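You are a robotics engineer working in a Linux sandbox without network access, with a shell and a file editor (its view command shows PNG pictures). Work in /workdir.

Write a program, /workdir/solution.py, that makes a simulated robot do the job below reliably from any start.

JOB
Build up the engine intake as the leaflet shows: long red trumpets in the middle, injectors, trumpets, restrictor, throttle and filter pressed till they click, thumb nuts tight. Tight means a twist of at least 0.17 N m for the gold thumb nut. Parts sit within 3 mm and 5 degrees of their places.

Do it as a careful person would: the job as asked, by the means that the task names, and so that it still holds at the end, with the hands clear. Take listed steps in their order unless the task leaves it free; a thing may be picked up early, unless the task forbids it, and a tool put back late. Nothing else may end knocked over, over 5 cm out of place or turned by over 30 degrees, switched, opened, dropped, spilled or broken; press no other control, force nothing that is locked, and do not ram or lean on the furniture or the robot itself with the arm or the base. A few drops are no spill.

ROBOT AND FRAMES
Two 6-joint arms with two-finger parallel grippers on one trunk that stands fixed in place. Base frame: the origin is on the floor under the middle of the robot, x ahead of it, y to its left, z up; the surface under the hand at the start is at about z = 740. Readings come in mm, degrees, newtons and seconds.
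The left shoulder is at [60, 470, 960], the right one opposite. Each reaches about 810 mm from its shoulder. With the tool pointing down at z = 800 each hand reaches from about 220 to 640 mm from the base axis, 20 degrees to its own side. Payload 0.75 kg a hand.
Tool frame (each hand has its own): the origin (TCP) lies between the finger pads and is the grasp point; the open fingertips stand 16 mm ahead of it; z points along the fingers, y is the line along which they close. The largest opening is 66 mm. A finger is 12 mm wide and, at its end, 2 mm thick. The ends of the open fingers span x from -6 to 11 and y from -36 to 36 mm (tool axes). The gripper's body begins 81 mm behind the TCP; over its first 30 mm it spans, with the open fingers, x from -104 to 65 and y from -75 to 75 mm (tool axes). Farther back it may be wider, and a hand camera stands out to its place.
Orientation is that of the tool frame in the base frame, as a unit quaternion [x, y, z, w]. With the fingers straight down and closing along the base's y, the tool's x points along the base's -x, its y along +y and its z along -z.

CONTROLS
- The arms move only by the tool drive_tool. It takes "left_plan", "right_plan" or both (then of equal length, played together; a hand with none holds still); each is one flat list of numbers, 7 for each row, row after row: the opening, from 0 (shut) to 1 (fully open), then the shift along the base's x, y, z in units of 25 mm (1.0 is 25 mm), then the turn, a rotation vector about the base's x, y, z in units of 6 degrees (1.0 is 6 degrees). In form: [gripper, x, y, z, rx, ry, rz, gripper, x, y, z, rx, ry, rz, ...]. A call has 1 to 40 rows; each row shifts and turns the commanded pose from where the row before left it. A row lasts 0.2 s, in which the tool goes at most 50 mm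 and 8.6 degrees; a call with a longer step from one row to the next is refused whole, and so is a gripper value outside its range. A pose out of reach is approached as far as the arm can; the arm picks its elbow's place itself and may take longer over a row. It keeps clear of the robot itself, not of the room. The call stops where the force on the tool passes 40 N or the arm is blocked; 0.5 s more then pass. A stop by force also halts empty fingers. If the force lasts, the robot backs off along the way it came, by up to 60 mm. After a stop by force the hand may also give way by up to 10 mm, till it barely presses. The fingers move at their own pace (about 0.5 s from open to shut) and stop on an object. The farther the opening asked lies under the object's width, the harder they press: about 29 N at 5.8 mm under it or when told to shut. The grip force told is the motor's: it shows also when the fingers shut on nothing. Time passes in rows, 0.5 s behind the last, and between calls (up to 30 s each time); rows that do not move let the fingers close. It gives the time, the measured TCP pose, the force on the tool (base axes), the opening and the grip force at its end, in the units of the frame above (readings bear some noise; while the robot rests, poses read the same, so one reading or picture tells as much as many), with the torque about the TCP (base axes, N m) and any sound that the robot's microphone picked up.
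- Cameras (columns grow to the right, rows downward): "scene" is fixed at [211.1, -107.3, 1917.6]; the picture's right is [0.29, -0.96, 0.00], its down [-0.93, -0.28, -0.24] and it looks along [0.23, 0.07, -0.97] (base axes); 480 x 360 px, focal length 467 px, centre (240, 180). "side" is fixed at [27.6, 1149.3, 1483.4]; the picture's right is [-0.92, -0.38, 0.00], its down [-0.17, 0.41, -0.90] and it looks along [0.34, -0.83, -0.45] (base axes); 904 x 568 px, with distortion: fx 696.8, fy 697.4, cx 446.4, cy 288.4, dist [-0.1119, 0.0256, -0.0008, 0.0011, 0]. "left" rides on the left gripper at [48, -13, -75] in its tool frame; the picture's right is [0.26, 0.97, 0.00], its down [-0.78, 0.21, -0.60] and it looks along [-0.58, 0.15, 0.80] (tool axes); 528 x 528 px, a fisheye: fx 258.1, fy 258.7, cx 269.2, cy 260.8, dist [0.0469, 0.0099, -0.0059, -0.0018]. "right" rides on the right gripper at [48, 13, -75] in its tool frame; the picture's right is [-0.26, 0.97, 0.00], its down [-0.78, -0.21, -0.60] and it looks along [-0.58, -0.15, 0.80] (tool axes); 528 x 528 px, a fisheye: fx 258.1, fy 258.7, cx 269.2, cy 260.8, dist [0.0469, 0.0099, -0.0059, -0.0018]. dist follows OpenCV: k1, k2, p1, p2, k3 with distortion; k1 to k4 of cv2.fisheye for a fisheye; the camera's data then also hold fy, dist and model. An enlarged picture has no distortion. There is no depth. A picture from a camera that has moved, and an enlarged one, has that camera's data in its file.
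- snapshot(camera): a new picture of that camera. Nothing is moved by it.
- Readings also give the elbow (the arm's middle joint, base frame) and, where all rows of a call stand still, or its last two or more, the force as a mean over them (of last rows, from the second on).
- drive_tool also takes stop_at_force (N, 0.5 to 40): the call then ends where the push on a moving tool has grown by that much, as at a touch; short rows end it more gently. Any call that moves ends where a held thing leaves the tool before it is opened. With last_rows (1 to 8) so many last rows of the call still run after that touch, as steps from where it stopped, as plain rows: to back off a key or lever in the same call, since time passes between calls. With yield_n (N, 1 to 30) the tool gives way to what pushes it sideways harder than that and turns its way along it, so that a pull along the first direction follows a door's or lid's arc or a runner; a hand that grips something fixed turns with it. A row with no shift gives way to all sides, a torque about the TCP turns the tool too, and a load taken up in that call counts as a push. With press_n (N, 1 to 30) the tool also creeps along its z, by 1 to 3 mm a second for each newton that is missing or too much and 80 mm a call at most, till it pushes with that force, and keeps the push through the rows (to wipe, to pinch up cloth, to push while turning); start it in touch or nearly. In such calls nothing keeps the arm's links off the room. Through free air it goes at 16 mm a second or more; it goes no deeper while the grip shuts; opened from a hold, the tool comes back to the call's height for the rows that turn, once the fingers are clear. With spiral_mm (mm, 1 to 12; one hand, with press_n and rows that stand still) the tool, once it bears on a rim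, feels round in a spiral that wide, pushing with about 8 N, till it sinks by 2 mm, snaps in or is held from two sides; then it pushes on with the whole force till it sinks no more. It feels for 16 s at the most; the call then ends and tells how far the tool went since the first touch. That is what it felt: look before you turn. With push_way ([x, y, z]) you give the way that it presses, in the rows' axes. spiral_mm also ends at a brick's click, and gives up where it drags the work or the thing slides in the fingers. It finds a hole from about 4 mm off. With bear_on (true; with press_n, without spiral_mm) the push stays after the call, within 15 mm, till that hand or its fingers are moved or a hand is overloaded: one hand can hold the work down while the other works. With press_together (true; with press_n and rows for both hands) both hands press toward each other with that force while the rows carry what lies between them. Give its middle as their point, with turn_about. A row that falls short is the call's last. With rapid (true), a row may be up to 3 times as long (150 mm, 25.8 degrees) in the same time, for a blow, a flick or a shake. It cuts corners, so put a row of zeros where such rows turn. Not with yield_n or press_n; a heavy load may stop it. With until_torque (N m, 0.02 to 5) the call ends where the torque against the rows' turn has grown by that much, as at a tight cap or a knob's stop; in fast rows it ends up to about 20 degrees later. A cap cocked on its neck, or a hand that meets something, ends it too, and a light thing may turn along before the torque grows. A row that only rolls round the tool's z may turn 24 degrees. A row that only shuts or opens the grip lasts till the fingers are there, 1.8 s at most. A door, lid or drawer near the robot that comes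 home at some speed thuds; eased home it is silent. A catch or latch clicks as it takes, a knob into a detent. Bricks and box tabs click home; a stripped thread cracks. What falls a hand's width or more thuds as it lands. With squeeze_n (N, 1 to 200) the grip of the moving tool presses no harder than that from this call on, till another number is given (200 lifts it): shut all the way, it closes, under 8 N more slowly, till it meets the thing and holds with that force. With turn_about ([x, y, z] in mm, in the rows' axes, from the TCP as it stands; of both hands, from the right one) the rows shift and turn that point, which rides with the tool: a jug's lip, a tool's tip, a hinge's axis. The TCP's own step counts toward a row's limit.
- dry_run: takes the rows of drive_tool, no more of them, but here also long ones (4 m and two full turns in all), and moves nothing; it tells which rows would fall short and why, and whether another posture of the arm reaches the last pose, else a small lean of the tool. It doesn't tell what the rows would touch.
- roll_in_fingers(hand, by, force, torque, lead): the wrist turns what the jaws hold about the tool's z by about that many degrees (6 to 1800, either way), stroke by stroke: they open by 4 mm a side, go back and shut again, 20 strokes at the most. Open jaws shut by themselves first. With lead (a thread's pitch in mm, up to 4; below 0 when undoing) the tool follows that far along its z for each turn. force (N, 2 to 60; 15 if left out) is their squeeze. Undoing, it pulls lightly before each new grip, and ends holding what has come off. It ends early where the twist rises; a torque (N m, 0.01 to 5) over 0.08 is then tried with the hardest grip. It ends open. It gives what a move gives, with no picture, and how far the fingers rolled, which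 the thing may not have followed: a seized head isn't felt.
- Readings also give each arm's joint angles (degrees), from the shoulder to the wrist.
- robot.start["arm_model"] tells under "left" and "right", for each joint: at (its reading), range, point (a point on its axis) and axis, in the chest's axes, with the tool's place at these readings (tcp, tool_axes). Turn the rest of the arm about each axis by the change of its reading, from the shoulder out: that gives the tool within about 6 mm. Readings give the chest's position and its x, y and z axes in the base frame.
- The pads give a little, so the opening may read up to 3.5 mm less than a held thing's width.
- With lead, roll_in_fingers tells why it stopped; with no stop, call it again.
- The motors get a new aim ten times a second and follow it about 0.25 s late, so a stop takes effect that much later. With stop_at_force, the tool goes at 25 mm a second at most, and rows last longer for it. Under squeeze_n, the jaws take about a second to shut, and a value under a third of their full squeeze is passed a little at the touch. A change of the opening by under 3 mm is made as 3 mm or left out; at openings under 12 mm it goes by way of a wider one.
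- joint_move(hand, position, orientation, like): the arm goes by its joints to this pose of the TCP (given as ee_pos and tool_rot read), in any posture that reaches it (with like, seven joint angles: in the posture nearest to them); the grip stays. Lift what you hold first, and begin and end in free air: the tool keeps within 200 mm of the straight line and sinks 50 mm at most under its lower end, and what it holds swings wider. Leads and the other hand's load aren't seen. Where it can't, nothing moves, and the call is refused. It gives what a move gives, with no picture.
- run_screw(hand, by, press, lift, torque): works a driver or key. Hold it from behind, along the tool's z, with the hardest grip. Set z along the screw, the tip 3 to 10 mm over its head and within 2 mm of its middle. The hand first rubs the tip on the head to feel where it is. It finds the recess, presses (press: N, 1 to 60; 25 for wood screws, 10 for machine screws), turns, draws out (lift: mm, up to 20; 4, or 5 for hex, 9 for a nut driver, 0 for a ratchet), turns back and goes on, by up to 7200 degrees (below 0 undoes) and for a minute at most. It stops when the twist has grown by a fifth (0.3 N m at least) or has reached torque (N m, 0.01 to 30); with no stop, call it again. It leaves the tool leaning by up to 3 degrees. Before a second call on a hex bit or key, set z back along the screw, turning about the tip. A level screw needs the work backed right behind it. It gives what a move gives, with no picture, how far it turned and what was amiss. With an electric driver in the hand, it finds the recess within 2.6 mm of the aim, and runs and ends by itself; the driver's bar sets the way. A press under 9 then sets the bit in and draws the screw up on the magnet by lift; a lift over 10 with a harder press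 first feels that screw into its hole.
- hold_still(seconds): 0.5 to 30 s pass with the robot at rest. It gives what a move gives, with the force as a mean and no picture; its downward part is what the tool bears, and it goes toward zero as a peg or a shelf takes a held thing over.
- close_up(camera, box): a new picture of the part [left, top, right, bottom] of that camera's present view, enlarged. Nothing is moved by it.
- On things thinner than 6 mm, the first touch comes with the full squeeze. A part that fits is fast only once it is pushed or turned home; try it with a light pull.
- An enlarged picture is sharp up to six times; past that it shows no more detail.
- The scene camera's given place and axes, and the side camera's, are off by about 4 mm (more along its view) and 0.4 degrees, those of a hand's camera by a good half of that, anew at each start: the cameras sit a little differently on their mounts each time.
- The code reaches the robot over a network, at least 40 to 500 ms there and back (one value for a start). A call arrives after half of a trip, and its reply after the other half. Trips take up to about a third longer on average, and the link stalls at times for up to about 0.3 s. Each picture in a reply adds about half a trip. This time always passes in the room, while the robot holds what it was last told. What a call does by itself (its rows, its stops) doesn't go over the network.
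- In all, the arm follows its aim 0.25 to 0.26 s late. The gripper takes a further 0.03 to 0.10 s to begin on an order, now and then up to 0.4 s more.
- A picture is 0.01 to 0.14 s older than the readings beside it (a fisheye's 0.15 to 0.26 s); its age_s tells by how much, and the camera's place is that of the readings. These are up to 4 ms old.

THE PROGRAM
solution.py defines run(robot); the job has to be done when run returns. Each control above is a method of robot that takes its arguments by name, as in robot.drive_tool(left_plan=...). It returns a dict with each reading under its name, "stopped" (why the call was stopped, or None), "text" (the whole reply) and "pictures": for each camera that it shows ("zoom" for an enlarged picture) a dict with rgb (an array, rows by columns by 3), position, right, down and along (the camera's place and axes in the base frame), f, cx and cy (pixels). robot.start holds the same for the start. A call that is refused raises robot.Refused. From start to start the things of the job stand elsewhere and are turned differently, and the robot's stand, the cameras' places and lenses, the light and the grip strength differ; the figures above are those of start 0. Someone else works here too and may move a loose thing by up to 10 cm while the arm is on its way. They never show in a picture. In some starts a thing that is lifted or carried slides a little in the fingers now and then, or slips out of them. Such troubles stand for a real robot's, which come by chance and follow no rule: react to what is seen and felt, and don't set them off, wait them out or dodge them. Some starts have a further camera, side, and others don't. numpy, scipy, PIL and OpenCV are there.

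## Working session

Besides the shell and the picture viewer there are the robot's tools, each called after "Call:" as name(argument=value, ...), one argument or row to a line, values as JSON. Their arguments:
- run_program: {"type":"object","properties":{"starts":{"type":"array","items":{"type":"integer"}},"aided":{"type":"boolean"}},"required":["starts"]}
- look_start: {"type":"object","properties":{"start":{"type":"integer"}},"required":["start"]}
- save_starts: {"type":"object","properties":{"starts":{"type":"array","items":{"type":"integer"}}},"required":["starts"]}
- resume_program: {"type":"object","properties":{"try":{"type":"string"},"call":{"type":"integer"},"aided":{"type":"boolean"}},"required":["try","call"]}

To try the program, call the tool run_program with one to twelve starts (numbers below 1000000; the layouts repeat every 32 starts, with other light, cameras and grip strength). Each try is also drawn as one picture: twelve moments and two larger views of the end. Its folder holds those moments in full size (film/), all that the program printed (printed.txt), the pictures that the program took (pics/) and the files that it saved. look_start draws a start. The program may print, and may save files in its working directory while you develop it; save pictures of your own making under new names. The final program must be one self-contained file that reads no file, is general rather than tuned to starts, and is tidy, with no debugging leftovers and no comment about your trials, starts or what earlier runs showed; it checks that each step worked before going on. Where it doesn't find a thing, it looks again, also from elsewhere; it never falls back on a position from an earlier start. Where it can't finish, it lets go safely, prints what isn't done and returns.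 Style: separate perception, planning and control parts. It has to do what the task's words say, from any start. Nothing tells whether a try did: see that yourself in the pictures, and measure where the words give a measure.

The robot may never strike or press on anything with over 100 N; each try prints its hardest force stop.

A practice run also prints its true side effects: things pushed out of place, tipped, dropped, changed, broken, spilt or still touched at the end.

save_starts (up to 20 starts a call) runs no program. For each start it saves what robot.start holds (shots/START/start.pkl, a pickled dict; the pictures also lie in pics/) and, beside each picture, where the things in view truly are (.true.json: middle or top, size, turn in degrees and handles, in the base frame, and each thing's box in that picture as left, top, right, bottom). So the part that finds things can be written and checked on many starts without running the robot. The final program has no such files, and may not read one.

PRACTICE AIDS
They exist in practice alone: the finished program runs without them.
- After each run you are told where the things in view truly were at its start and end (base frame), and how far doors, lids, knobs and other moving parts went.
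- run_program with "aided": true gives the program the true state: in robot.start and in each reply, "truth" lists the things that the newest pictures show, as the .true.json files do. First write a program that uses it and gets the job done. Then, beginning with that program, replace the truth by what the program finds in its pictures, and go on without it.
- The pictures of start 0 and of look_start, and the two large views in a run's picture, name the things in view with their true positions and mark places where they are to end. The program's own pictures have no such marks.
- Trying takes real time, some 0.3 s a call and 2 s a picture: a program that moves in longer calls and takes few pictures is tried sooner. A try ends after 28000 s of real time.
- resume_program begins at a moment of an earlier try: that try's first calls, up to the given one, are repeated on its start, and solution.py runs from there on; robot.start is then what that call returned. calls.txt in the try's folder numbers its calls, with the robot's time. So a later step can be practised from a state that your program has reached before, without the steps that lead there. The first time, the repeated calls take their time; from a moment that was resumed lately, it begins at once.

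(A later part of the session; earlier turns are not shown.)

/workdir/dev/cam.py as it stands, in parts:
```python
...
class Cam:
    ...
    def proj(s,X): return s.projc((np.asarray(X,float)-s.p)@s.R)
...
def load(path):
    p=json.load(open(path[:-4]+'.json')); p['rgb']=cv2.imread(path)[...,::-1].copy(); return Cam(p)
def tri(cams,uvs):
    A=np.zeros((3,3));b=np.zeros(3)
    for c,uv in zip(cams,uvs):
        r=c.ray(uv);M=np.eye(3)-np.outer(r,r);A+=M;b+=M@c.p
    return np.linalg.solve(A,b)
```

View /workdir/tmp/a.png

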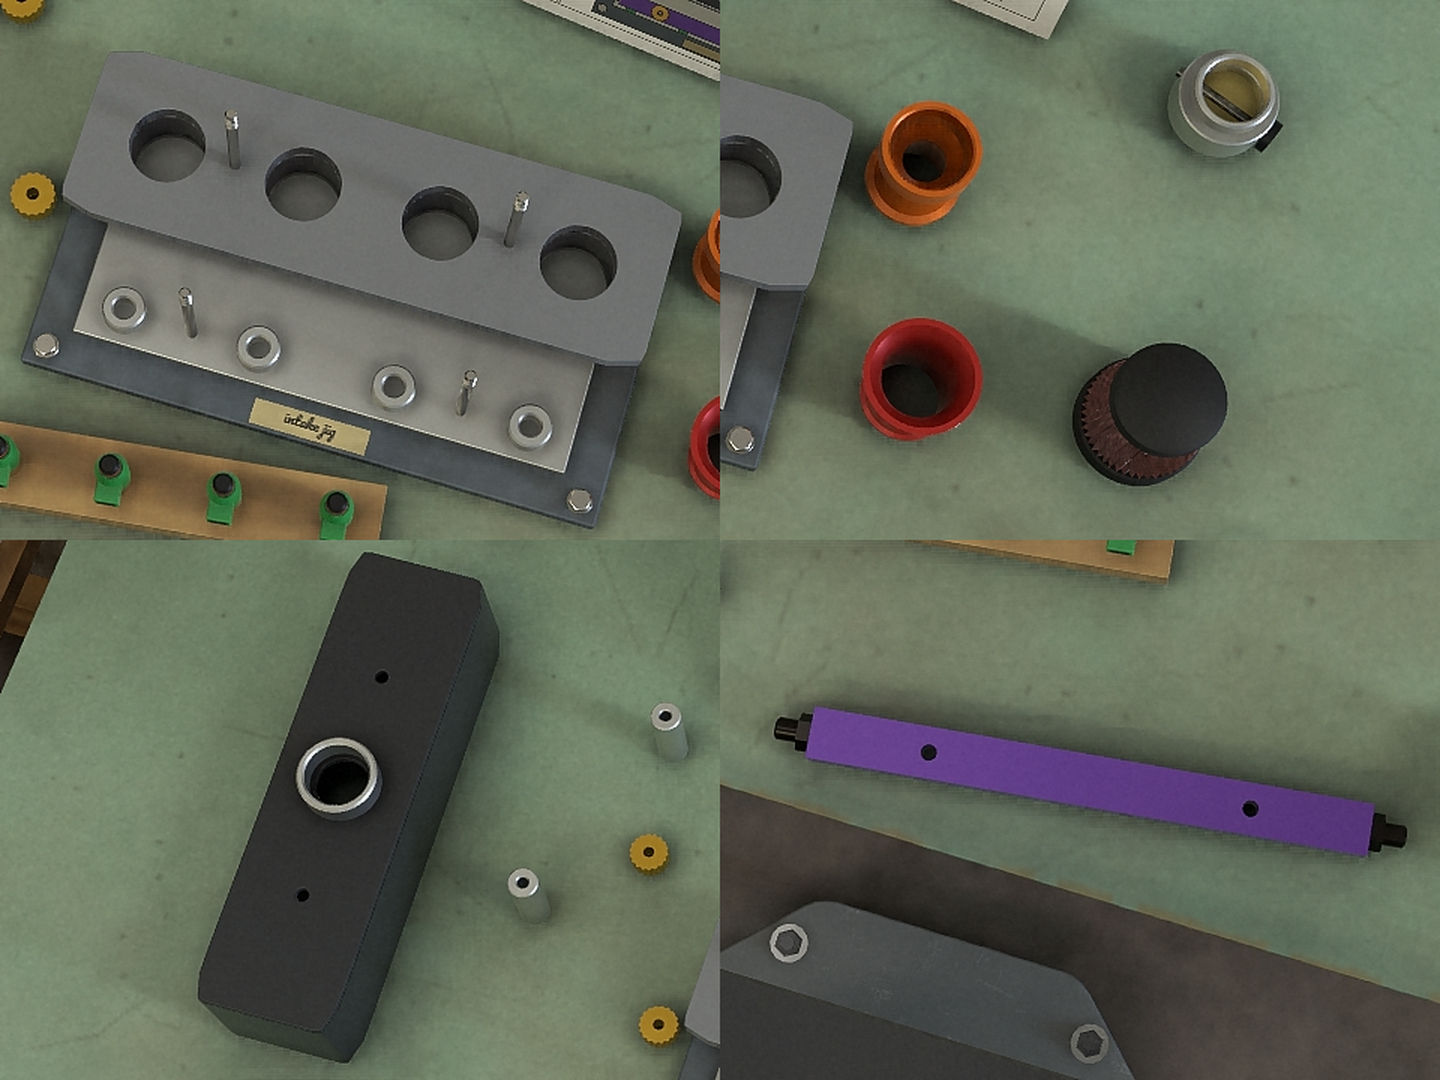

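View /workdir/tmp/b.png

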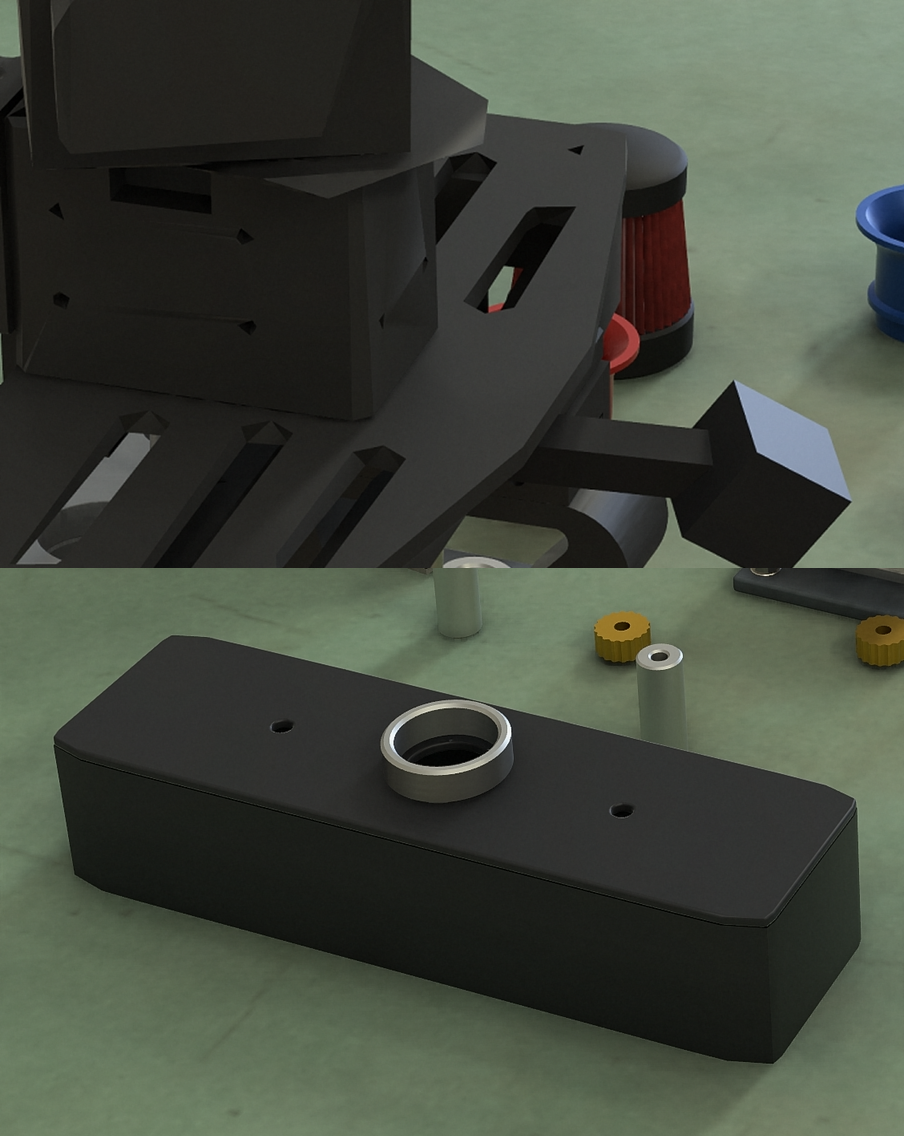

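```bash
cd /workdir; python3 - <<'E'
import sys; sys.path.insert(0,'dev')
from cam import *
np.set_printoptions(precision=1,suppress=True,linewidth=200)
o=pickle.load(open('runs/004_start0/zooms.pkl','rb'))
a=Cam(o[1][1]); b=load('runs/002_start0/pics/004_zoom.png')
A=dict(bore=[(167,145),(303,184),(440,223),(578,262)],boss=[(124,307),(258,347),(394,386),(529,425)],tip=[(232,114),(522,195),(185,291),(470,374)],foot=[(234,167),(509,245),(193,335),(462,413)],bolt=[(46,345),(579,501)],base=[(22,361),(595,526)],pl=[(74,331),(565,471)])
B=dict(bore=[(300,306),(354,247),(406,192),(453,141)],boss=[(438,388),(489,325),(534,267),(578,212)],tip=[(326,151),(431,48),(464,246),(558,136)],foot=[(328,275),(430,165),(464,373),(557,255)],bolt=[(459,453),(638,215)],base=[(470,477),(660,216)],pl=[(449,433),(613,216)])
for k in A:
    for u,v in zip(A[k],B[k]):
        X=tri([a,b],[np.array(u)/1.5,v]); print(k,X,a.proj(X)*1.5-u,b.proj(X)-v)
E
```

```text
bore [562.2  70.6 791.5] [ 0.  -1.4] [1.2 0.4]
bore [562.6   0.6 791.1] [ 0.1 -2.2] [1.8 0.6]
bore [562.3 -69.5 791.3] [ 0.1 -1.7] [1.4 0.5]
bore [ 562.5 -139.5  791.6] [ 0.1 -1.8] [1.4 0.5]
boss [484.3  70.5 759.7] [ 0.  -0.6] [0.6 0.2]
boss [483.8   0.5 759.7] [ 0.  -0.7] [0.7 0.2]
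boss [484.4 -69.8 759.2] [ 0.1 -1.3] [1.1 0.3]
boss [ 483.9 -139.2  760.5] [ 0.  -0.6] [0.5 0.1]
tip [562.2  34.6 865.6] [ 0.  -1.4] [1.2 0.4]
tip [ 562.  -104.5  866.6] [ 0.  -0.6] [0.4 0.2]
tip [484.4  35.2 825.8] [ 0.  -0.5] [0.5 0.2]
tip [ 484.3 -104.4  825.7] [ 0.1 -1. ] [0.8 0.2]
foot [561.4  35.7 791.9] [ 0.1 -3. ] [2.6 0.9]
foot [ 561.8 -104.7  791.9] [ 0.1 -3.2] [2.6 0.9]
foot [483.7  34.8 748.6] [ 0.1 -2. ] [1.8 0.5]
foot [ 483.6 -105.7  748.7] [ 0.1 -1.8] [1.5 0.4]
bolt [457.9 104.3 746.4] [ 0.1 -1.8] [1.7 0.5]
bolt [ 457.6 -173.3  746.9] [ 0.1 -1.7] [1.4 0.4]
base [447.8 114.3 740.7] [ 0.1 -1.8] [1.8 0.5]
base [ 448.1 -184.6  742.9] [ 0.  -0.6] [0.5 0.1]
pl [468.3  92.6 749. ] [ 0.1 -1.8] [1.7 0.5]
pl [ 469.7 -162.7  749.1] [ 0.1 -1.6] [1.3 0.3]
```

```bash
cd /workdir
cat > dev/kin.py <<'E'
import numpy as np
from scipy.spatial.transform import Rotation as Ro
UP, OFF, FORE, HAND = 305.94, np.radians(11.31), 300.0, 199.7
def Rz(a): c,s=np.cos(a),np.sin(a); return np.array([[c,-s,0],[s,c,0],[0,0,1.]])
def Ry(a): c,s=np.cos(a),np.sin(a); return np.array([[c,0,s],[0,1.,0],[-s,0,c]])
def Rx(a): c,s=np.cos(a),np.sin(a); return np.array([[1.,0,0],[0,c,-s],[0,s,c]])
def pose(R,p): T=np.eye(4); T[:3,:3]=R; T[:3,3]=p; return T
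SH={'left':np.array([60,470,960.]),'right':np.array([60,-470,960.])}
def fk(side,q):
    R=Rz(q[0]); p=SH[side]+R@Ry(q[1]+OFF)@[0,0,UP]
    R=R@Ry(q[1]+q[2]); p=p+R@[0,0,FORE]
    R=R@Rz(q[3])@Ry(q[4])@Rz(q[5])
    return pose(R,p+R@[0,0,HAND])
def ik(side,T):
    w=T[:3,3]-T[:3,2]*HAND-SH[side]
    q0=np.arctan2(w[1],w[0]); d=np.linalg.norm(w)
    c=(d*d-UP*UP-FORE*FORE)/(2*UP*FORE)
    if abs(c)>1: return None
    b=np.arccos(c)
    q1=np.arctan2(np.hypot(w[0],w[1]),w[2])-np.arctan2(FORE*np.sin(b),UP+FORE*np.cos(b))-OFF
    q2=b+OFF
    M=(Rz(q0)@Ry(q1+q2)).T@T[:3,:3]
    return np.array([q0,q1,q2,np.arctan2(M[1,2],M[0,2]),np.arccos(np.clip(M[2,2],-1,1)),np.arctan2(M[2,1],-M[2,0])])
def readq(r,side):
    q=np.radians(np.delete(r[side+'_joint angles'],2))
    return q*([-1,1,1,-1,1,-1] if side=='left' else 1)
def readT(r,side): return pose(Ro.from_quat(r[side+'_tool_rot']).as_matrix(),r[side+'_ee_pos'])
def grip(p,az,lean): return pose(Rz(np.radians(az))@Ry(np.radians(180-lean)),p)
E
python3 - <<'E'
import sys; sys.path.insert(0,'dev')
from cam import *
from kin import *
np.set_printoptions(precision=2,suppress=True,linewidth=200)
for i in range(3):
    s=pickle.load(open(f'shots/{i}/start.pkl','rb'))
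    for side in SH:
        T=readT(s,side); q=readq(s,side); F=fk(side,q)
        c=Cam(s['pictures'][side]); C=np.linalg.inv(T)@pose(c.R,c.p)
        print(F[:3,3]-T[:3,3],np.degrees(Ro.from_matrix(F[:3,:3].T@T[:3,:3]).as_rotvec()),np.degrees(ik(side,T)-q),C[:3,3],np.round(C[:3,:3].T.ravel(),3).tolist())
E
cat > dev/exp_base.py <<'E'
import pickle, time
class Rig:
    def __init__(s,robot):
        s.robot=robot; s.r=robot.start; s.log=[]; s.cmd={k:readT(s.r,k) for k in SH}; s.open={k:1.0 for k in SH}
    def rec(s,tag,r,**kw):
        d={k:v for k,v in r.items()}; d.update(kw); d['tag']=tag; d['cmd']={k:v.copy() for k,v in s.cmd.items()}
        s.log.append(d)
        if 'left_ee_pos' in r: s.r=r
        return r
    def rows(s,side,Ts):
        out=[]
        for T in Ts:
            A=s.cmd[side]
            out+=[s.open[side],*((T[:3,3]-A[:3,3])/25),*(np.degrees(Ro.from_matrix(T[:3,:3]@A[:3,:3].T).as_rotvec())/6)]
            s.cmd[side]=T.copy()
        return [float(x) for x in out]
    def line(s,side,T,step=35,turn=7,n=None):
        A=s.cmd[side]; rv=Ro.from_matrix(T[:3,:3]@A[:3,:3].T).as_rotvec(); d=T[:3,3]-A[:3,3]
        n=n or max(1,int(np.ceil(max(np.linalg.norm(d)/step,np.degrees(np.linalg.norm(rv))/turn))))
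        return [pose(Ro.from_rotvec(rv*k/n).as_matrix()@A[:3,:3],A[:3,3]+d*k/n) for k in range(1,n+1)]
    def play(s,side,Ts,tag='',**kw):
        for i in range(0,len(Ts),40):
            r=s.rec(tag,s.robot.drive_tool(**{side+'_plan':s.rows(side,Ts[i:i+40])},**kw),side=side)
        return r
    def go(s,side,T,tag='',**kw): return s.play(side,s.line(side,T,**kw),tag)
    def snap(s,cam,tag='snap'):
        r=s.robot.snapshot(camera=cam); s.rec(tag,r,side=cam,reading=s.r); return r['pictures'][cam]
    def zoom(s,cam,box,tag='zoom'):
        r=s.robot.close_up(camera=cam,box=[float(b) for b in box]); s.rec(tag,r,side=cam,reading=s.r); return r['pictures']['zoom']
    def zoom_at(s,cam,X,half,tag='zoom'):
        c=Cam(s.robot.start['pictures'][cam]); uv=c.proj(X); h=half*c.f/np.linalg.norm(X-c.p)
        H,W=c.rgb.shape[:2]; v=h*H/W
        b=[max(0,uv[0]-h),max(0,uv[1]-v),min(W,uv[0]+h),min(H,uv[1]+v)]
        if b[2]-b[0]>10 and b[3]-b[1]>10: return s.zoom(cam,b,tag)
    def save(s): pickle.dump(s.log,open('log.pkl','wb'))
    def err(s,side):
        T=readT(s.r,side); A=s.cmd[side]
        return np.r_[T[:3,3]-A[:3,3],np.degrees(Ro.from_matrix(T[:3,:3]@A[:3,:3].T).as_rotvec())]
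E
cat > dev/e1.py <<'E'
def run(robot):
    g=Rig(robot)
    try:
        g.rec('start',robot.start)
        for k,sg in (('left',1),('right',-1)):
            g.go(k,grip([230,sg*400,1150],0,0))
        g.snap('scene')
        for X in ([530,40,780],[530,-100,780]):
            g.zoom_at('scene',np.array(X,float),110); g.zoom_at('side',np.array(X,float),130)
        g.zoom_at('side',np.array([560,-300,770.]),130)
        g.zoom_at('side',np.array([400,0,770.]),130)
        rng=np.random.default_rng(0)
        for k,sg in (('left',1),('right',-1)):
            n=0
            while n<24:
                p=np.array([rng.uniform(380,560),sg*rng.uniform(-60,180)-30,rng.uniform(900,990)])
                az=np.degrees(np.arctan2(p[1]-SH[k][1],p[0]-60))+rng.uniform(-45,45)+sg*10
                T=grip(p,az,rng.uniform(0,38)); q=ik(k,T)
                if q is None or q[2]<np.radians(30) or q[1]>np.radians(68): continue
                n+=1
                g.go(k,T,'pose'); g.rec('hold',robot.hold_still(seconds=0.5),side=k); g.snap(k,'cal')
            T0=grip([470,sg*60-30,910],-sg*40,25); g.go(k,T0,'base')
            for i in range(3): g.play(k,[T0]*2,'zero')
            for ax in range(3):
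                for d in [1,2,3,4,5,6,5,4,3,2,1,0,-1,-2,-3,-4,-5,-6,-4,-2,0]:
                    T=T0.copy(); T[ax,3]+=d; g.play(k,[T],'step%d'%ax)
                    if abs(d)==6: g.snap(k,'hyst')
            g.go(k,grip([230,sg*400,1150],0,0))
    finally:
        g.save()
E
cat dev/cam.py dev/kin.py dev/exp_base.py dev/e1.py > solution.py
```

```text
[-0.11 -0.67 -0.43] [-0.02 -0.08 -0.06] [ 0.03 -0.13  0.11  0.07 -0.02 -0.04] [ 47.06 -11.58 -75.28] [0.257, 0.966, -0.001, -0.775, 0.206, -0.597, -0.577, 0.155, 0.802]
[0.3  0.29 0.14] [ 0.03 -0.11 -0.03] [ 0.07 -0.11  0.17 -0.11 -0.1   0.03] [ 47.39  13.15 -73.91] [-0.256, 0.967, -0.001, -0.776, -0.206, -0.595, -0.576, -0.152, 0.803]
[ 0.08 -0.33  0.33] [-0.08 -0.06 -0.07] [-0.03 -0.05  0.12  0.09 -0.06 -0.09] [ 48.55 -12.29 -75.37] [0.257, 0.966, -0.001, -0.776, 0.206, -0.596, -0.576, 0.153, 0.803]
[ 0.28  0.75 -0.51] [-0.05 -0.07  0.07] [ 0.   -0.23  0.24 -0.04 -0.09  0.07] [ 48.12  12.5  -73.97] [-0.256, 0.967, 0.001, -0.776, -0.205, -0.596, -0.576, -0.154, 0.803]
[-0.32 -0.49 -0.4 ] [ 0.02 -0.14 -0.09] [ 0.03 -0.1   0.05  0.1  -0.06 -0.04] [ 48.5  -13.69 -75.09] [0.256, 0.967, -0.002, -0.777, 0.205, -0.595, -0.575, 0.153, 0.804]
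[ 0.17  0.55 -0.26] [-0.05 -0.16  0.07] [ 0.01 -0.21  0.24 -0.09 -0.17  0.09] [ 47.59  12.55 -74.04] [-0.257, 0.966, 0.001, -0.778, -0.206, -0.594, -0.574, -0.153, 0.804]
```

Call:
run_program(
  starts=[0],
)

```text
start 0: the program ran to its end; ended at 370 s after 301 calls; force stops 0; side effects: none; picture: runs/005_start0/film.png
truly, at the start (base frame, mm): rail pillar middle [574.0, 230.0, 763.0], turned -113.0 degrees; rail pillar middle [697.0, 183.0, 763.0], turned -118.0 degrees; fuel rail middle [296.0, -78.0, 749.0], turned -83.0 degrees; plenum cover middle [596.0, 344.0, 778.0], turned 1.0 degrees; fuel injector middle [383.0, 102.0, 773.0], turned -83.0 degrees; fuel injector middle [390.0, 48.0, 773.0], turned -83.0 degrees; fuel injector middle [396.0, -7.0, 773.0], turned -83.0 degrees; fuel injector middle [403.0, -61.0, 773.0], turned -83.0 degrees; gold thumb nut middle [328.0, 114.0, 746.0], turned -94.0 degrees; gold thumb nut middle [306.0, 165.0, 746.0], turned -103.0 degrees; short intake trumpet middle [344.0, -258.0, 758.0], turned -93.0 degrees; long intake trumpet middle [317.0, -342.0, 765.0], turned -124.0 degrees; long intake trumpet middle [492.0, -240.0, 765.0], turned -101.0 degrees; short intake trumpet middle [420.0, -395.0, 758.0], turned -108.0 degrees; gold thumb nut middle [524.0, 135.0, 746.0], turned -76.0 degrees; gold thumb nut middle [624.0, 174.0, 746.0], turned -63.0 degrees
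truly, at the end (base frame, mm): rail pillar middle [574.0, 230.0, 763.0], turned -113.0 degrees; rail pillar middle [697.0, 183.0, 763.0], turned -118.0 degrees; fuel rail middle [296.0, -78.0, 749.0], turned -83.0 degrees; plenum cover middle [596.0, 344.0, 778.0], turned 1.0 degrees; fuel injector middle [383.0, 102.0, 773.0], turned -83.0 degrees; fuel injector middle [390.0, 48.0, 773.0], turned -83.0 degrees; fuel injector middle [396.0, -7.0, 773.0], turned -83.0 degrees; fuel injector middle [403.0, -61.0, 773.0], turned -83.0 degrees; gold thumb nut middle [328.0, 114.0, 746.0], turned -94.0 degrees; gold thumb nut middle [306.0, 165.0, 746.0], turned -103.0 degrees; short intake trumpet middle [344.0, -258.0, 758.0], turned -93.0 degrees; long intake trumpet middle [317.0, -342.0, 765.0], turned -124.0 degrees; long intake trumpet middle [492.0, -240.0, 765.0], turned -101.0 degrees; short intake trumpet middle [420.0, -395.0, 758.0], turned -108.0 degrees; gold thumb nut middle [524.0, 135.0, 746.0], turned -76.0 degrees; gold thumb nut middle [624.0, 174.0, 746.0], turned -63.0 degrees
```

```bash
cd /workdir; cat > dev/an.py <<'E'
import sys; sys.path.insert(0,'/workdir/dev')
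from cam import *
from kin import *
from PIL import Image
np.set_printoptions(precision=2,suppress=True,linewidth=200)
def perr(T,A): return np.r_[T[:3,3]-A[:3,3],np.degrees(Ro.from_matrix(T[:3,:3]@A[:3,:3].T).as_rotvec())]
def sheet(ims,n,path,scale=1):
    h=max(i.shape[0] for i in ims); w=max(i.shape[1] for i in ims)
    W=np.zeros((h*((len(ims)+n-1)//n),w*n,3),np.uint8)
    for k,i in enumerate(ims): W[h*(k//n):h*(k//n)+i.shape[0],w*(k%n):w*(k%n)+i.shape[1]]=i
    if scale!=1: W=cv2.resize(W,None,fx=scale,fy=scale,interpolation=cv2.INTER_AREA if scale<1 else cv2.INTER_CUBIC)
    Image.fromarray(W).save(path)
E
python3 - <<'E'
import sys; sys.path.insert(0,'dev')
from an import *
L=pickle.load(open('runs/005_start0/log.pkl','rb'))
for d in L:
    if d.get('side')=='left' and 'clock' in d and d['tag'] not in('hold',):
        k=d['side']; T=readT(d,k)
        if d['tag'] in('pose','base','zero'): print(d['tag'],d['clock'],perr(T,d['cmd'][k]),np.degrees(ik(k,T)-ik(k,d['cmd'][k])),d[k+'_force'],d['stopped'])
        else: print(d['tag'],d['cmd'][k][:3,3],T[:3,3],np.degrees(ik(k,T)-ik(k,d['cmd'][k])),d[k+'_force'])
sheet([d['pictures'][d['side']]['rgb'] for d in L if d['tag']=='cal'][:6],3,'tmp/a.png')
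E
```

```text
 [ 230.  400. 1150.] [ 232.   398.5 1152.1] [ 0.29  0.67 -0.87 -0.48  0.38  0.24] [1.8, -0.1, -3.8]
pose 13.3 [-0.35  2.05 -3.09  0.25  1.25 -0.27] [ 0.36  0.81 -1.1  -0.69  1.52  0.13] [-17.0, 16.8, -0.2] None
pose 17.6 [ -1.2    0.91 -20.15   0.73   1.77  -0.48] [ 0.29  1.39  0.7  -1.24 -0.48  1.02] [3.9, -4.4, -4.4] None
pose 21.4 [-0.02 -1.06 -9.43  0.17  1.44 -0.26] [ 0.31  1.33 -0.36 -1.16  0.23  0.92] [10.7, -10.6, -1.1] None
pose 25.3 [-2.4   0.67 -3.36  0.17  0.64 -0.83] [ 0.08 -0.27  0.98 -0.8  -0.42  0.89] [-9.3, 17.6, -3.3] None
pose 29.5 [-0.46 -3.33 -7.28  0.48  0.73 -0.28] [-0.24  1.11 -0.45 -0.24  0.17  0.15] [10.0, -10.5, 1.6] None
pose 33.0 [-2.74 -1.3  -2.45  0.16 -0.07 -0.72] [-0.33 -0.48  1.38  0.1  -0.87  0.25] [-12.0, 16.4, -4.6] None
pose 36.6 [ -1.04  -0.82 -15.03   0.8    1.03  -0.39] [-0.07  1.42  0.27 -0.15 -0.47  0.22] [14.7, -14.5, 0.1] None
pose 40.0 [-0.14 -1.85 -3.16  0.17 -0.12 -0.17] [-0.2   0.37 -0.03  0.21 -0.27 -0.08] [-12.7, 15.5, -4.9] None
pose 44.9 [-1.51  1.23 -2.79 -0.03  1.3  -0.3 ] [ 0.33  0.4  -0.31 -0.96  1.08  0.45] [-13.7, 10.5, -3.2] None
pose 50.0 [-2.04  1.4  -2.42  0.16  0.36 -0.37] [ 0.05 -0.26  0.83 -0.15 -0.43  0.29] [-10.0, 10.2, 0.5] None
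pose 55.4 [ 0.59  1.24 -3.89  0.4   1.32 -0.01] [ 0.33  1.07 -1.38 -0.54  1.58 -0.17] [-14.7, 12.7, -4.6] None
pose 60.5 [-0.4  -3.69  1.65 -0.71 -0.45 -0.33] [-0.24 -0.25  0.13 -0.26 -0.69  0.12] [-0.4, -0.4, 2.3] None
pose 65.4 [ -0.1    0.65 -10.53   0.78   2.04   0.3 ] [ 0.35  1.8  -1.03 -0.8   1.3   0.18] [11.9, -10.7, -0.9] None
pose 70.3 [-1.72  0.95 -1.29  0.01  0.1  -0.31] [-0.03 -0.39  0.9  -0.09 -0.48  0.2 ] [-11.0, 12.3, -2.9] None
pose 75.3 [-1.77 -1.44 -3.85 -0.03  1.42 -0.12] [ 0.12  1.02 -1.2  -1.    1.22  0.01] [-15.1, 13.6, -5.0] None
pose 79.2 [-0.89 -2.41 -1.38 -0.5   0.64 -0.35] [ 0.1   0.35 -0.41 -0.91 -0.07  0.59] [2.5, -4.5, 1.7] None
pose 83.3 [-1.98  3.29 -0.71 -0.13  0.19 -0.23] [ 0.23 -0.96  1.89 -0.23 -0.87  0.46] [-15.7, 12.6, -2.2] None
pose 87.0 [-6.74 -1.45 -3.6   0.12  0.63 -0.62] [-0.48 -0.49  1.38 -0.44 -0.49 -0.05] [-8.5, 12.1, -1.3] None
pose 91.6 [ 0.13 -0.78 -8.43  0.61  1.35 -0.47] [ 0.15  1.4  -0.79 -0.36  1.04  0.5 ] [10.0, -8.5, -3.6] None
pose 96.4 [-2.02 -0.29 -3.56 -0.16  0.35 -0.64] [ 0.   -0.82  2.1  -0.45 -1.3   0.1 ] [-14.3, 14.5, -4.3] None
pose 100.5 [  0.33  -0.03 -15.22   0.93   1.22   0.04] [ 0.19  1.43  0.08 -0.54 -0.07  0.19] [11.5, -18.1, 1.8] None
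pose 104.6 [ 0.46 -0.65 -8.31  0.69  1.51 -0.44] [ 0.26  1.46 -1.11 -0.37  1.49  0.16] [8.2, -7.6, -1.3] None
pose 108.0 [-2.14  1.3  -4.73 -0.2   1.63 -0.48] [ 0.43  0.04  0.77 -1.66  0.16  0.7 ] [-13.6, 16.7, -3.8] None
pose 112.2 [ -1.6    0.22 -11.4    0.25   1.52  -0.44] [ 0.28  1.19 -0.06 -1.69  0.05  1.65] [11.8, -9.5, -3.5] None
base 115.8 [-2.3   1.1  -1.2  -0.19  0.96 -0.38] [ 0.25 -0.16  0.35 -1.33  0.26  1.07] [-10.4, 12.3, -1.2] None
zero 117.0 [-1.8   0.6  -0.5  -0.15  1.07 -0.38] [ 0.27  0.01 -0.13 -1.42  0.66  1.15] [-10.7, 11.5, -1.1] None
zero 118.3 [-1.7   0.5  -0.4  -0.15  1.07 -0.38] [ 0.27  0.04 -0.19 -1.43  0.7   1.16] [-9.8, 11.6, 0.3] None
zero 119.5 [-1.6   0.4  -0.3  -0.19  0.96 -0.38] [ 0.25  0.   -0.12 -1.35  0.57  1.1 ] [-9.3, 10.5, 0.3] None
step0 [471.  30. 910.] [468.5  30.3 909.6] [ 0.17 -0.11  0.09 -1.29  0.47  0.98] [-4.4, 4.0, 1.7]
step0 [472.  30. 910.] [469.   31.  908.6] [ 0.21 -0.17  0.38 -1.4   0.35  1.17] [-6.9, 8.5, 0.4]
step0 [473.  30. 910.] [470.3  31.5 907. ] [ 0.19 -0.06  0.47 -1.1   0.26  0.89] [-11.1, 11.3, -0.6]
step0 [474.  30. 910.] [471.1  31.4 907.6] [ 0.25 -0.17  0.57 -1.41  0.16  1.2 ] [-11.8, 11.8, -1.5]
step0 [475.  30. 910.] [471.4  31.3 907.2] [ 0.18 -0.23  0.77 -1.37  0.04  1.11] [-11.7, 12.0, -1.4]
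step0 [476.  30. 910.] [472.7  31.6 906.9] [ 0.23 -0.22  0.8  -1.39 -0.01  1.16] [-11.8, 12.0, -1.6]
step0 [475.  30. 910.] [472.8  31.5 907. ] [ 0.31 -0.05  0.47 -1.44  0.14  1.27] [-5.7, 5.4, -0.7]
step0 [474.  30. 910.] [472.9  31.4 906.9] [ 0.39  0.14  0.16 -1.49  0.26  1.38] [-2.5, 2.6, 0.9]
step0 [473.  30. 910.] [472.8  31.5 906.7] [ 0.48  0.27 -0.03 -1.54  0.31  1.49] [6.3, -6.5, 1.8]
step0 [472.  30. 910.] [472.1  32.3 904.8] [ 0.55  0.45 -0.06 -1.55  0.42  1.42] [7.5, -8.0, 1.5]
step0 [471.  30. 910.] [471.3  32.2 903.9] [ 0.54  0.64 -0.26 -1.49  0.58  1.4 ] [8.0, -8.3, 2.4]
step0 [470.  30. 910.] [470.2  31.9 902.8] [ 0.55  0.7  -0.14 -1.62  0.35  1.46] [7.3, -7.8, 1.0]
step0 [469.  30. 910.] [468.8  31.4 901.7] [ 0.44  0.82 -0.15 -1.44  0.29  1.26] [8.5, -8.3, 1.3]
step0 [468.  30. 910.] [468.6  31.3 901.6] [ 0.5   0.96 -0.37 -1.47  0.37  1.35] [8.8, -8.8, 2.0]
step0 [467.  30. 910.] [466.8  32.2 898.3] [ 0.52  1.12 -0.11 -1.55  0.32  1.35] [9.9, -11.5, -0.6]
step0 [466.  30. 910.] [466.5  32.4 898. ] [ 0.62  1.26 -0.33 -1.68  0.49  1.52] [10.5, -10.5, -0.1]
step0 [465.  30. 910.] [464.7  32.6 895.8] [ 0.56  1.34 -0.08 -1.61  0.31  1.53] [13.1, -13.2, -1.0]
step0 [464.  30. 910.] [463.8  31.9 895.9] [ 0.51  1.46 -0.31 -1.6   0.42  1.49] [11.5, -13.1, -0.4]
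step0 [466.  30. 910.] [463.7  32.  896.1] [ 0.33  1.08  0.36 -1.41  0.05  1.19] [7.7, -6.9, -2.0]
step0 [468.  30. 910.] [463.9  31.7 896.6] [ 0.16  0.83  0.71 -1.35 -0.05  1.14] [-5.2, 4.3, -4.4]
step0 [470.  30. 910.] [466.9  32.  900.5] [ 0.23  0.57  0.46 -1.25  0.27  1.18] [-6.8, 7.5, -3.2]
step1 [470.  31. 910.] [467.1  32.  900.7] [ 0.19  0.65  0.31 -1.29  0.18  1.16] [3.3, -3.9, -0.4]
step1 [470.  32. 910.] [468.1  32.3 900.6] [ 0.22  0.92 -0.14 -1.32  0.37  1.21] [7.9, -10.1, 0.4]
step1 [470.  33. 910.] [467.3  33.7 898.5] [ 0.16  0.95  0.17 -1.18  0.17  0.96] [9.8, -10.6, -0.9]
step1 [470.  34. 910.] [467.6  34.2 898.5] [ 0.14  1.08 -0.05 -1.18  0.27  0.96] [8.1, -9.9, -0.7]
step1 [470.  35. 910.] [468.3  34.6 898.4] [ 0.18  1.34 -0.52 -1.28  0.58  1.05] [10.7, -12.0, -0.6]
step1 [470.  36. 910.] [467.6  36.5 895.7] [ 0.19  1.42 -0.19 -1.31  0.43  1.19] [11.9, -13.8, -1.8]
step1 [470.  35. 910.] [468.   36.8 895.9] [ 0.29  1.21  0.16 -1.25  0.19  1.09] [5.6, -7.0, -2.1]
step1 [470.  34. 910.] [468.   36.8 896.1] [ 0.37  1.04  0.43 -1.29  0.1   1.18] [4.8, -6.6, -3.1]
step1 [470.  33. 910.] [467.9  36.9 896.6] [ 0.48  0.78  0.79 -1.47 -0.07  1.37] [3.0, -2.5, -2.6]
step1 [470.  32. 910.] [467.9  36.9 896.9] [ 0.56  0.6   1.05 -1.5  -0.16  1.45] [-3.8, 4.5, -4.0]
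step1 [470.  31. 910.] [468.2  35.6 898.8] [ 0.56  0.41  1.09 -1.5  -0.28  1.49] [-6.0, 6.0, -3.0]
step1 [470.  30. 910.] [467.3  34.3 899.2] [ 0.45  0.3   1.21 -1.42 -0.3   1.23] [-6.0, 5.7, -3.6]
step1 [470.  29. 910.] [467.8  32.3 902.5] [ 0.46  0.14  0.91 -1.55 -0.15  1.3 ] [-8.4, 10.4, -1.7]
step1 [470.  28. 910.] [467.8  32.1 902.7] [ 0.52  0.    1.13 -1.57 -0.23  1.37] [-6.7, 7.3, -1.3]
step1 [470.  27. 910.] [468.3  31.1 905.5] [ 0.56 -0.26  1.12 -1.6  -0.23  1.46] [-9.6, 11.6, -1.1]
step1 [470.  26. 910.] [467.5  28.9 906.9] [ 0.41 -0.26  0.84 -1.56  0.06  1.42] [-10.2, 11.8, -1.6]
step1 [470.  25. 910.] [467.6  28.7 906.6] [ 0.47 -0.37  1.09 -1.55 -0.1   1.35] [-11.1, 13.0, -1.1]
step1 [470.  24. 910.] [467.8  27.3 906.6] [ 0.43 -0.34  1.07 -1.46 -0.2   1.27] [-10.6, 12.5, -1.2]
step1 [470.  26. 910.] [467.9  27.1 906.7] [ 0.28  0.04  0.38 -1.4   0.12  1.11] [-4.6, 5.5, -0.8]
step1 [470.  28. 910.] [467.8  27.4 905.7] [ 0.18  0.42 -0.15 -1.46  0.37  1.16] [5.6, -6.9, 3.0]
step1 [470.  30. 910.] [467.6  30.1 902.3] [ 0.17  0.76 -0.2  -1.31  0.56  1.2 ] [7.9, -10.1, 1.4]
step2 [470.  30. 911.] [468.3  30.8 902. ] [ 0.28  0.82 -0.05 -1.35  0.35  1.31] [5.1, -5.0, -0.5]
step2 [470.  30. 912.] [468.4  30.9 902.1] [ 0.29  0.87  0.04 -1.35  0.2   1.32] [3.6, -4.6, -1.2]
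step2 [470.  30. 913.] [467.9  31.5 901.9] [ 0.26  0.87  0.23 -1.23  0.18  1.08] [0.1, 0.5, -3.1]
step2 [470.  30. 914.] [468.   31.5 902.1] [ 0.31  0.89  0.36 -1.37 -0.02  1.18] [-0.6, 0.1, -2.5]
step2 [470.  30. 915.] [467.9  31.6 902.3] [ 0.31  0.91  0.5  -1.36 -0.17  1.16] [2.9, -4.0, -2.2]
step2 [470.  30. 916.] [467.6  31.9 902.3] [ 0.29  0.96  0.56 -1.29 -0.13  1.1 ] [2.6, -2.9, -3.5]
step2 [470.  30. 915.] [467.4  31.8 902.6] [ 0.27  0.88  0.45 -1.29  0.06  1.09] [-0.2, -0.9, -3.2]
step2 [470.  30. 914.] [467.4  31.7 902.8] [ 0.27  0.83  0.29 -1.33  0.27  1.23] [0.9, -1.5, -2.0]
step2 [470.  30. 913.] [467.6  31.5 903.1] [ 0.28  0.72  0.27 -1.37  0.24  1.16] [7.0, -7.8, 0.1]
step2 [470.  30. 912.] [468.1  31.5 903.4] [ 0.3   0.67  0.14 -1.32  0.32  1.17] [6.3, -6.9, -0.1]
step2 [470.  30. 911.] [468.2  31.3 903.6] [ 0.27  0.59  0.08 -1.25  0.37  1.11] [5.1, -5.9, 0.3]
step2 [470.  30. 910.] [468.4  30.6 903.8] [ 0.26  0.55 -0.05 -1.31  0.36  1.18] [4.7, -6.3, 1.2]
step2 [470.  30. 909.] [468.4  30.7 903.7] [ 0.27  0.49 -0.11 -1.32  0.48  1.2 ] [5.0, -4.9, 0.8]
step2 [470.  30. 908.] [468.1  30.9 902.2] [ 0.29  0.41  0.14 -1.46  0.25  1.28] [7.5, -7.4, 1.9]
step2 [470.  30. 907.] [468.3  31.2 901.1] [ 0.33  0.4   0.18 -1.48  0.22  1.34] [8.0, -7.6, 0.8]
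step2 [470.  30. 906.] [468.4  31.1 901.1] [ 0.31  0.31  0.16 -1.41  0.23  1.29] [6.6, -7.3, 2.2]
step2 [470.  30. 905.] [468.6  30.9 901.1] [ 0.3   0.26  0.09 -1.34  0.25  1.24] [5.9, -6.2, 2.3]
step2 [470.  30. 904.] [468.7  30.8 901. ] [ 0.33  0.2   0.03 -1.46  0.31  1.23] [3.4, -5.2, 2.7]
step2 [470.  30. 906.] [468.6  30.9 900.8] [ 0.33  0.3   0.3  -1.44 -0.05  1.19] [0.2, -0.9, -0.1]
step2 [470.  30. 908.] [468.1  31.4 900.6] [ 0.33  0.42  0.43 -1.47 -0.05  1.31] [-0.9, 0.7, -1.6]
step2 [470.  30. 910.] [467.3  32.1 900.2] [ 0.28  0.53  0.62 -1.3  -0.02  1.13] [-3.3, 2.9, -2.1]
 [ 230.  400. 1150.] [ 232.8  400.3 1152.4] [ 1.05  0.74 -0.97 -0.63  0.49  0.61] [1.1, -0.2, -4.6]
```

View /workdir/tmp/a.png

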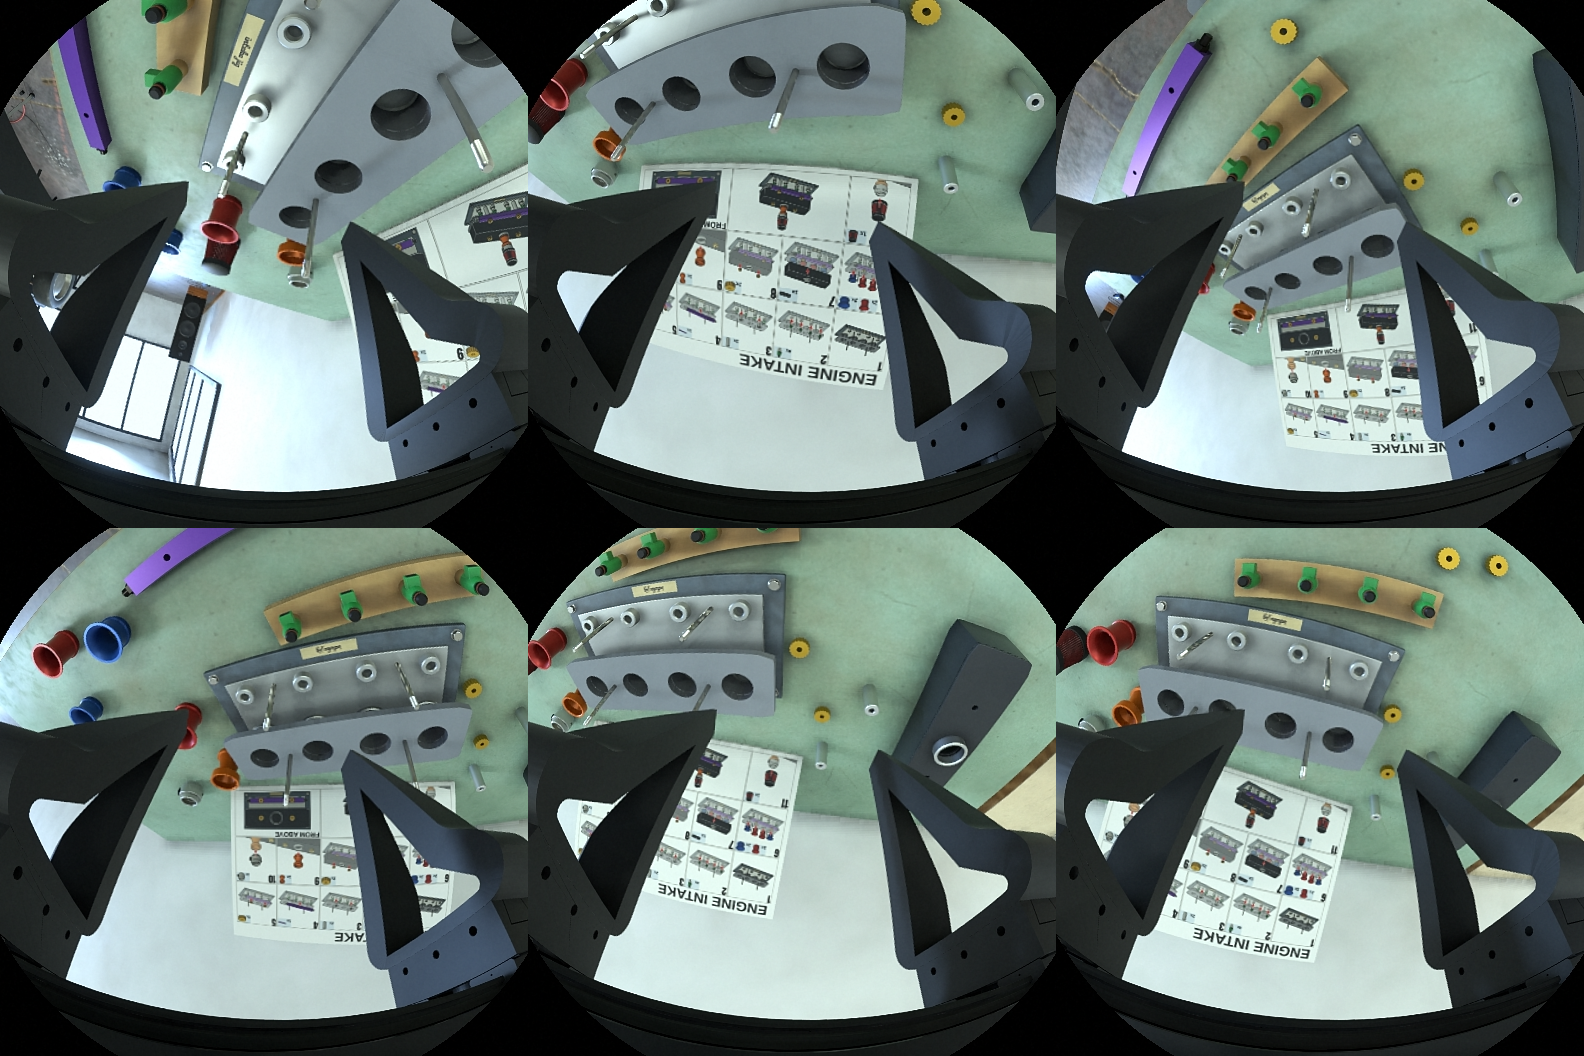

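```bash
cd /workdir; cat >> dev/kin.py <<'E'
def frames(side,q):
    R=Rz(q[0]); s=SH[side]; e=s+R@Ry(q[1]+OFF)@[0,0,UP]
    R3=R@Ry(q[1]+q[2]); w=e+R3@[0,0,FORE]; R4=R3@Rz(q[3]); R5=R4@Ry(q[4])
    return np.array([s,s,e,w,w,w]),np.array([[0,0,1.],R[:,1],R[:,1],R3[:,2],R4[:,1],R5[:,2]]),w+R5[:,2]*HAND
def jac(side,q):
    P,A,t=frames(side,q); return np.vstack([np.cross(A,t-P).T,A.T])
E
python3 -c "import matplotlib; print(matplotlib.__version__)"; cat >> dev/an.py <<'E'
def plot(series,w=500,h=300,title=''):
    im=np.full((h,w,3),255,np.uint8)
    xs=np.concatenate([np.asarray(s[0],float) for s in series]); ys=np.concatenate([np.asarray(s[1],float) for s in series])
    x0,x1,y0,y1=xs.min(),xs.max()+1e-9,ys.min(),ys.max()+1e-9
    X=lambda x:int(45+(x-x0)/(x1-x0)*(w-55)); Y=lambda y:int(h-20-(y-y0)/(y1-y0)*(h-40))
    for v in np.linspace(y0,y1,5): cv2.line(im,(45,Y(v)),(w,Y(v)),(225,225,225)); cv2.putText(im,'%.3g'%v,(0,Y(v)+4),0,.35,(0,0,0))
    for v in np.linspace(x0,x1,5): cv2.line(im,(X(v),15),(X(v),h-20),(225,225,225)); cv2.putText(im,'%.3g'%v,(X(v)-20,h-5),0,.35,(0,0,0))
    cols=[(200,0,0),(0,130,0),(0,0,220),(200,130,0),(150,0,180),(0,160,160)]
    for k,s in enumerate(series):
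        pts=[(X(a),Y(b)) for a,b in zip(s[0],s[1])]
        for p in pts: cv2.circle(im,p,2,cols[k%6],-1)
        if len(s)>2: cv2.polylines(im,[np.array(pts,np.int32)],False,cols[k%6])
    cv2.putText(im,title,(50,12),0,.45,(0,0,0)); return im
E
python3 - <<'E'
import sys; sys.path.insert(0,'dev')
from an import *
L=pickle.load(open('runs/005_start0/log.pkl','rb'))
ims=[]
for k in SH:
    D={}
    for d in L:
        if d.get('side')==k and 'clock' in d and d['tag']!='pose':
            T=readT(d,k); q=ik(k,T); J=jac(k,q); J[:3]/=1000
            tau=-J.T@np.r_[d.get(k+'_mean force',d[k+'_force']),d[k+'_moment']]
            D.setdefault(d['tag'],[]).append(np.r_[np.degrees(ik(k,d['cmd'][k])-q),tau])
    for j in range(6): ims.append(plot([(np.array(v)[:,j],np.array(v)[:,6+j]) for t,v in D.items() if t in('hold','step0','step1','step2')],title=f'{k} j{j} tau vs cmd-q'))
sheet(ims,3,'tmp/a.png')
E
```

```text
Traceback (most recent call last):
  File "<string>", line 1, in <module>
    import matplotlib; print(matplotlib.__version__)
    ^^^^^^^^^^^^^^^^^
ModuleNotFoundError: No module named 'matplotlib'
```

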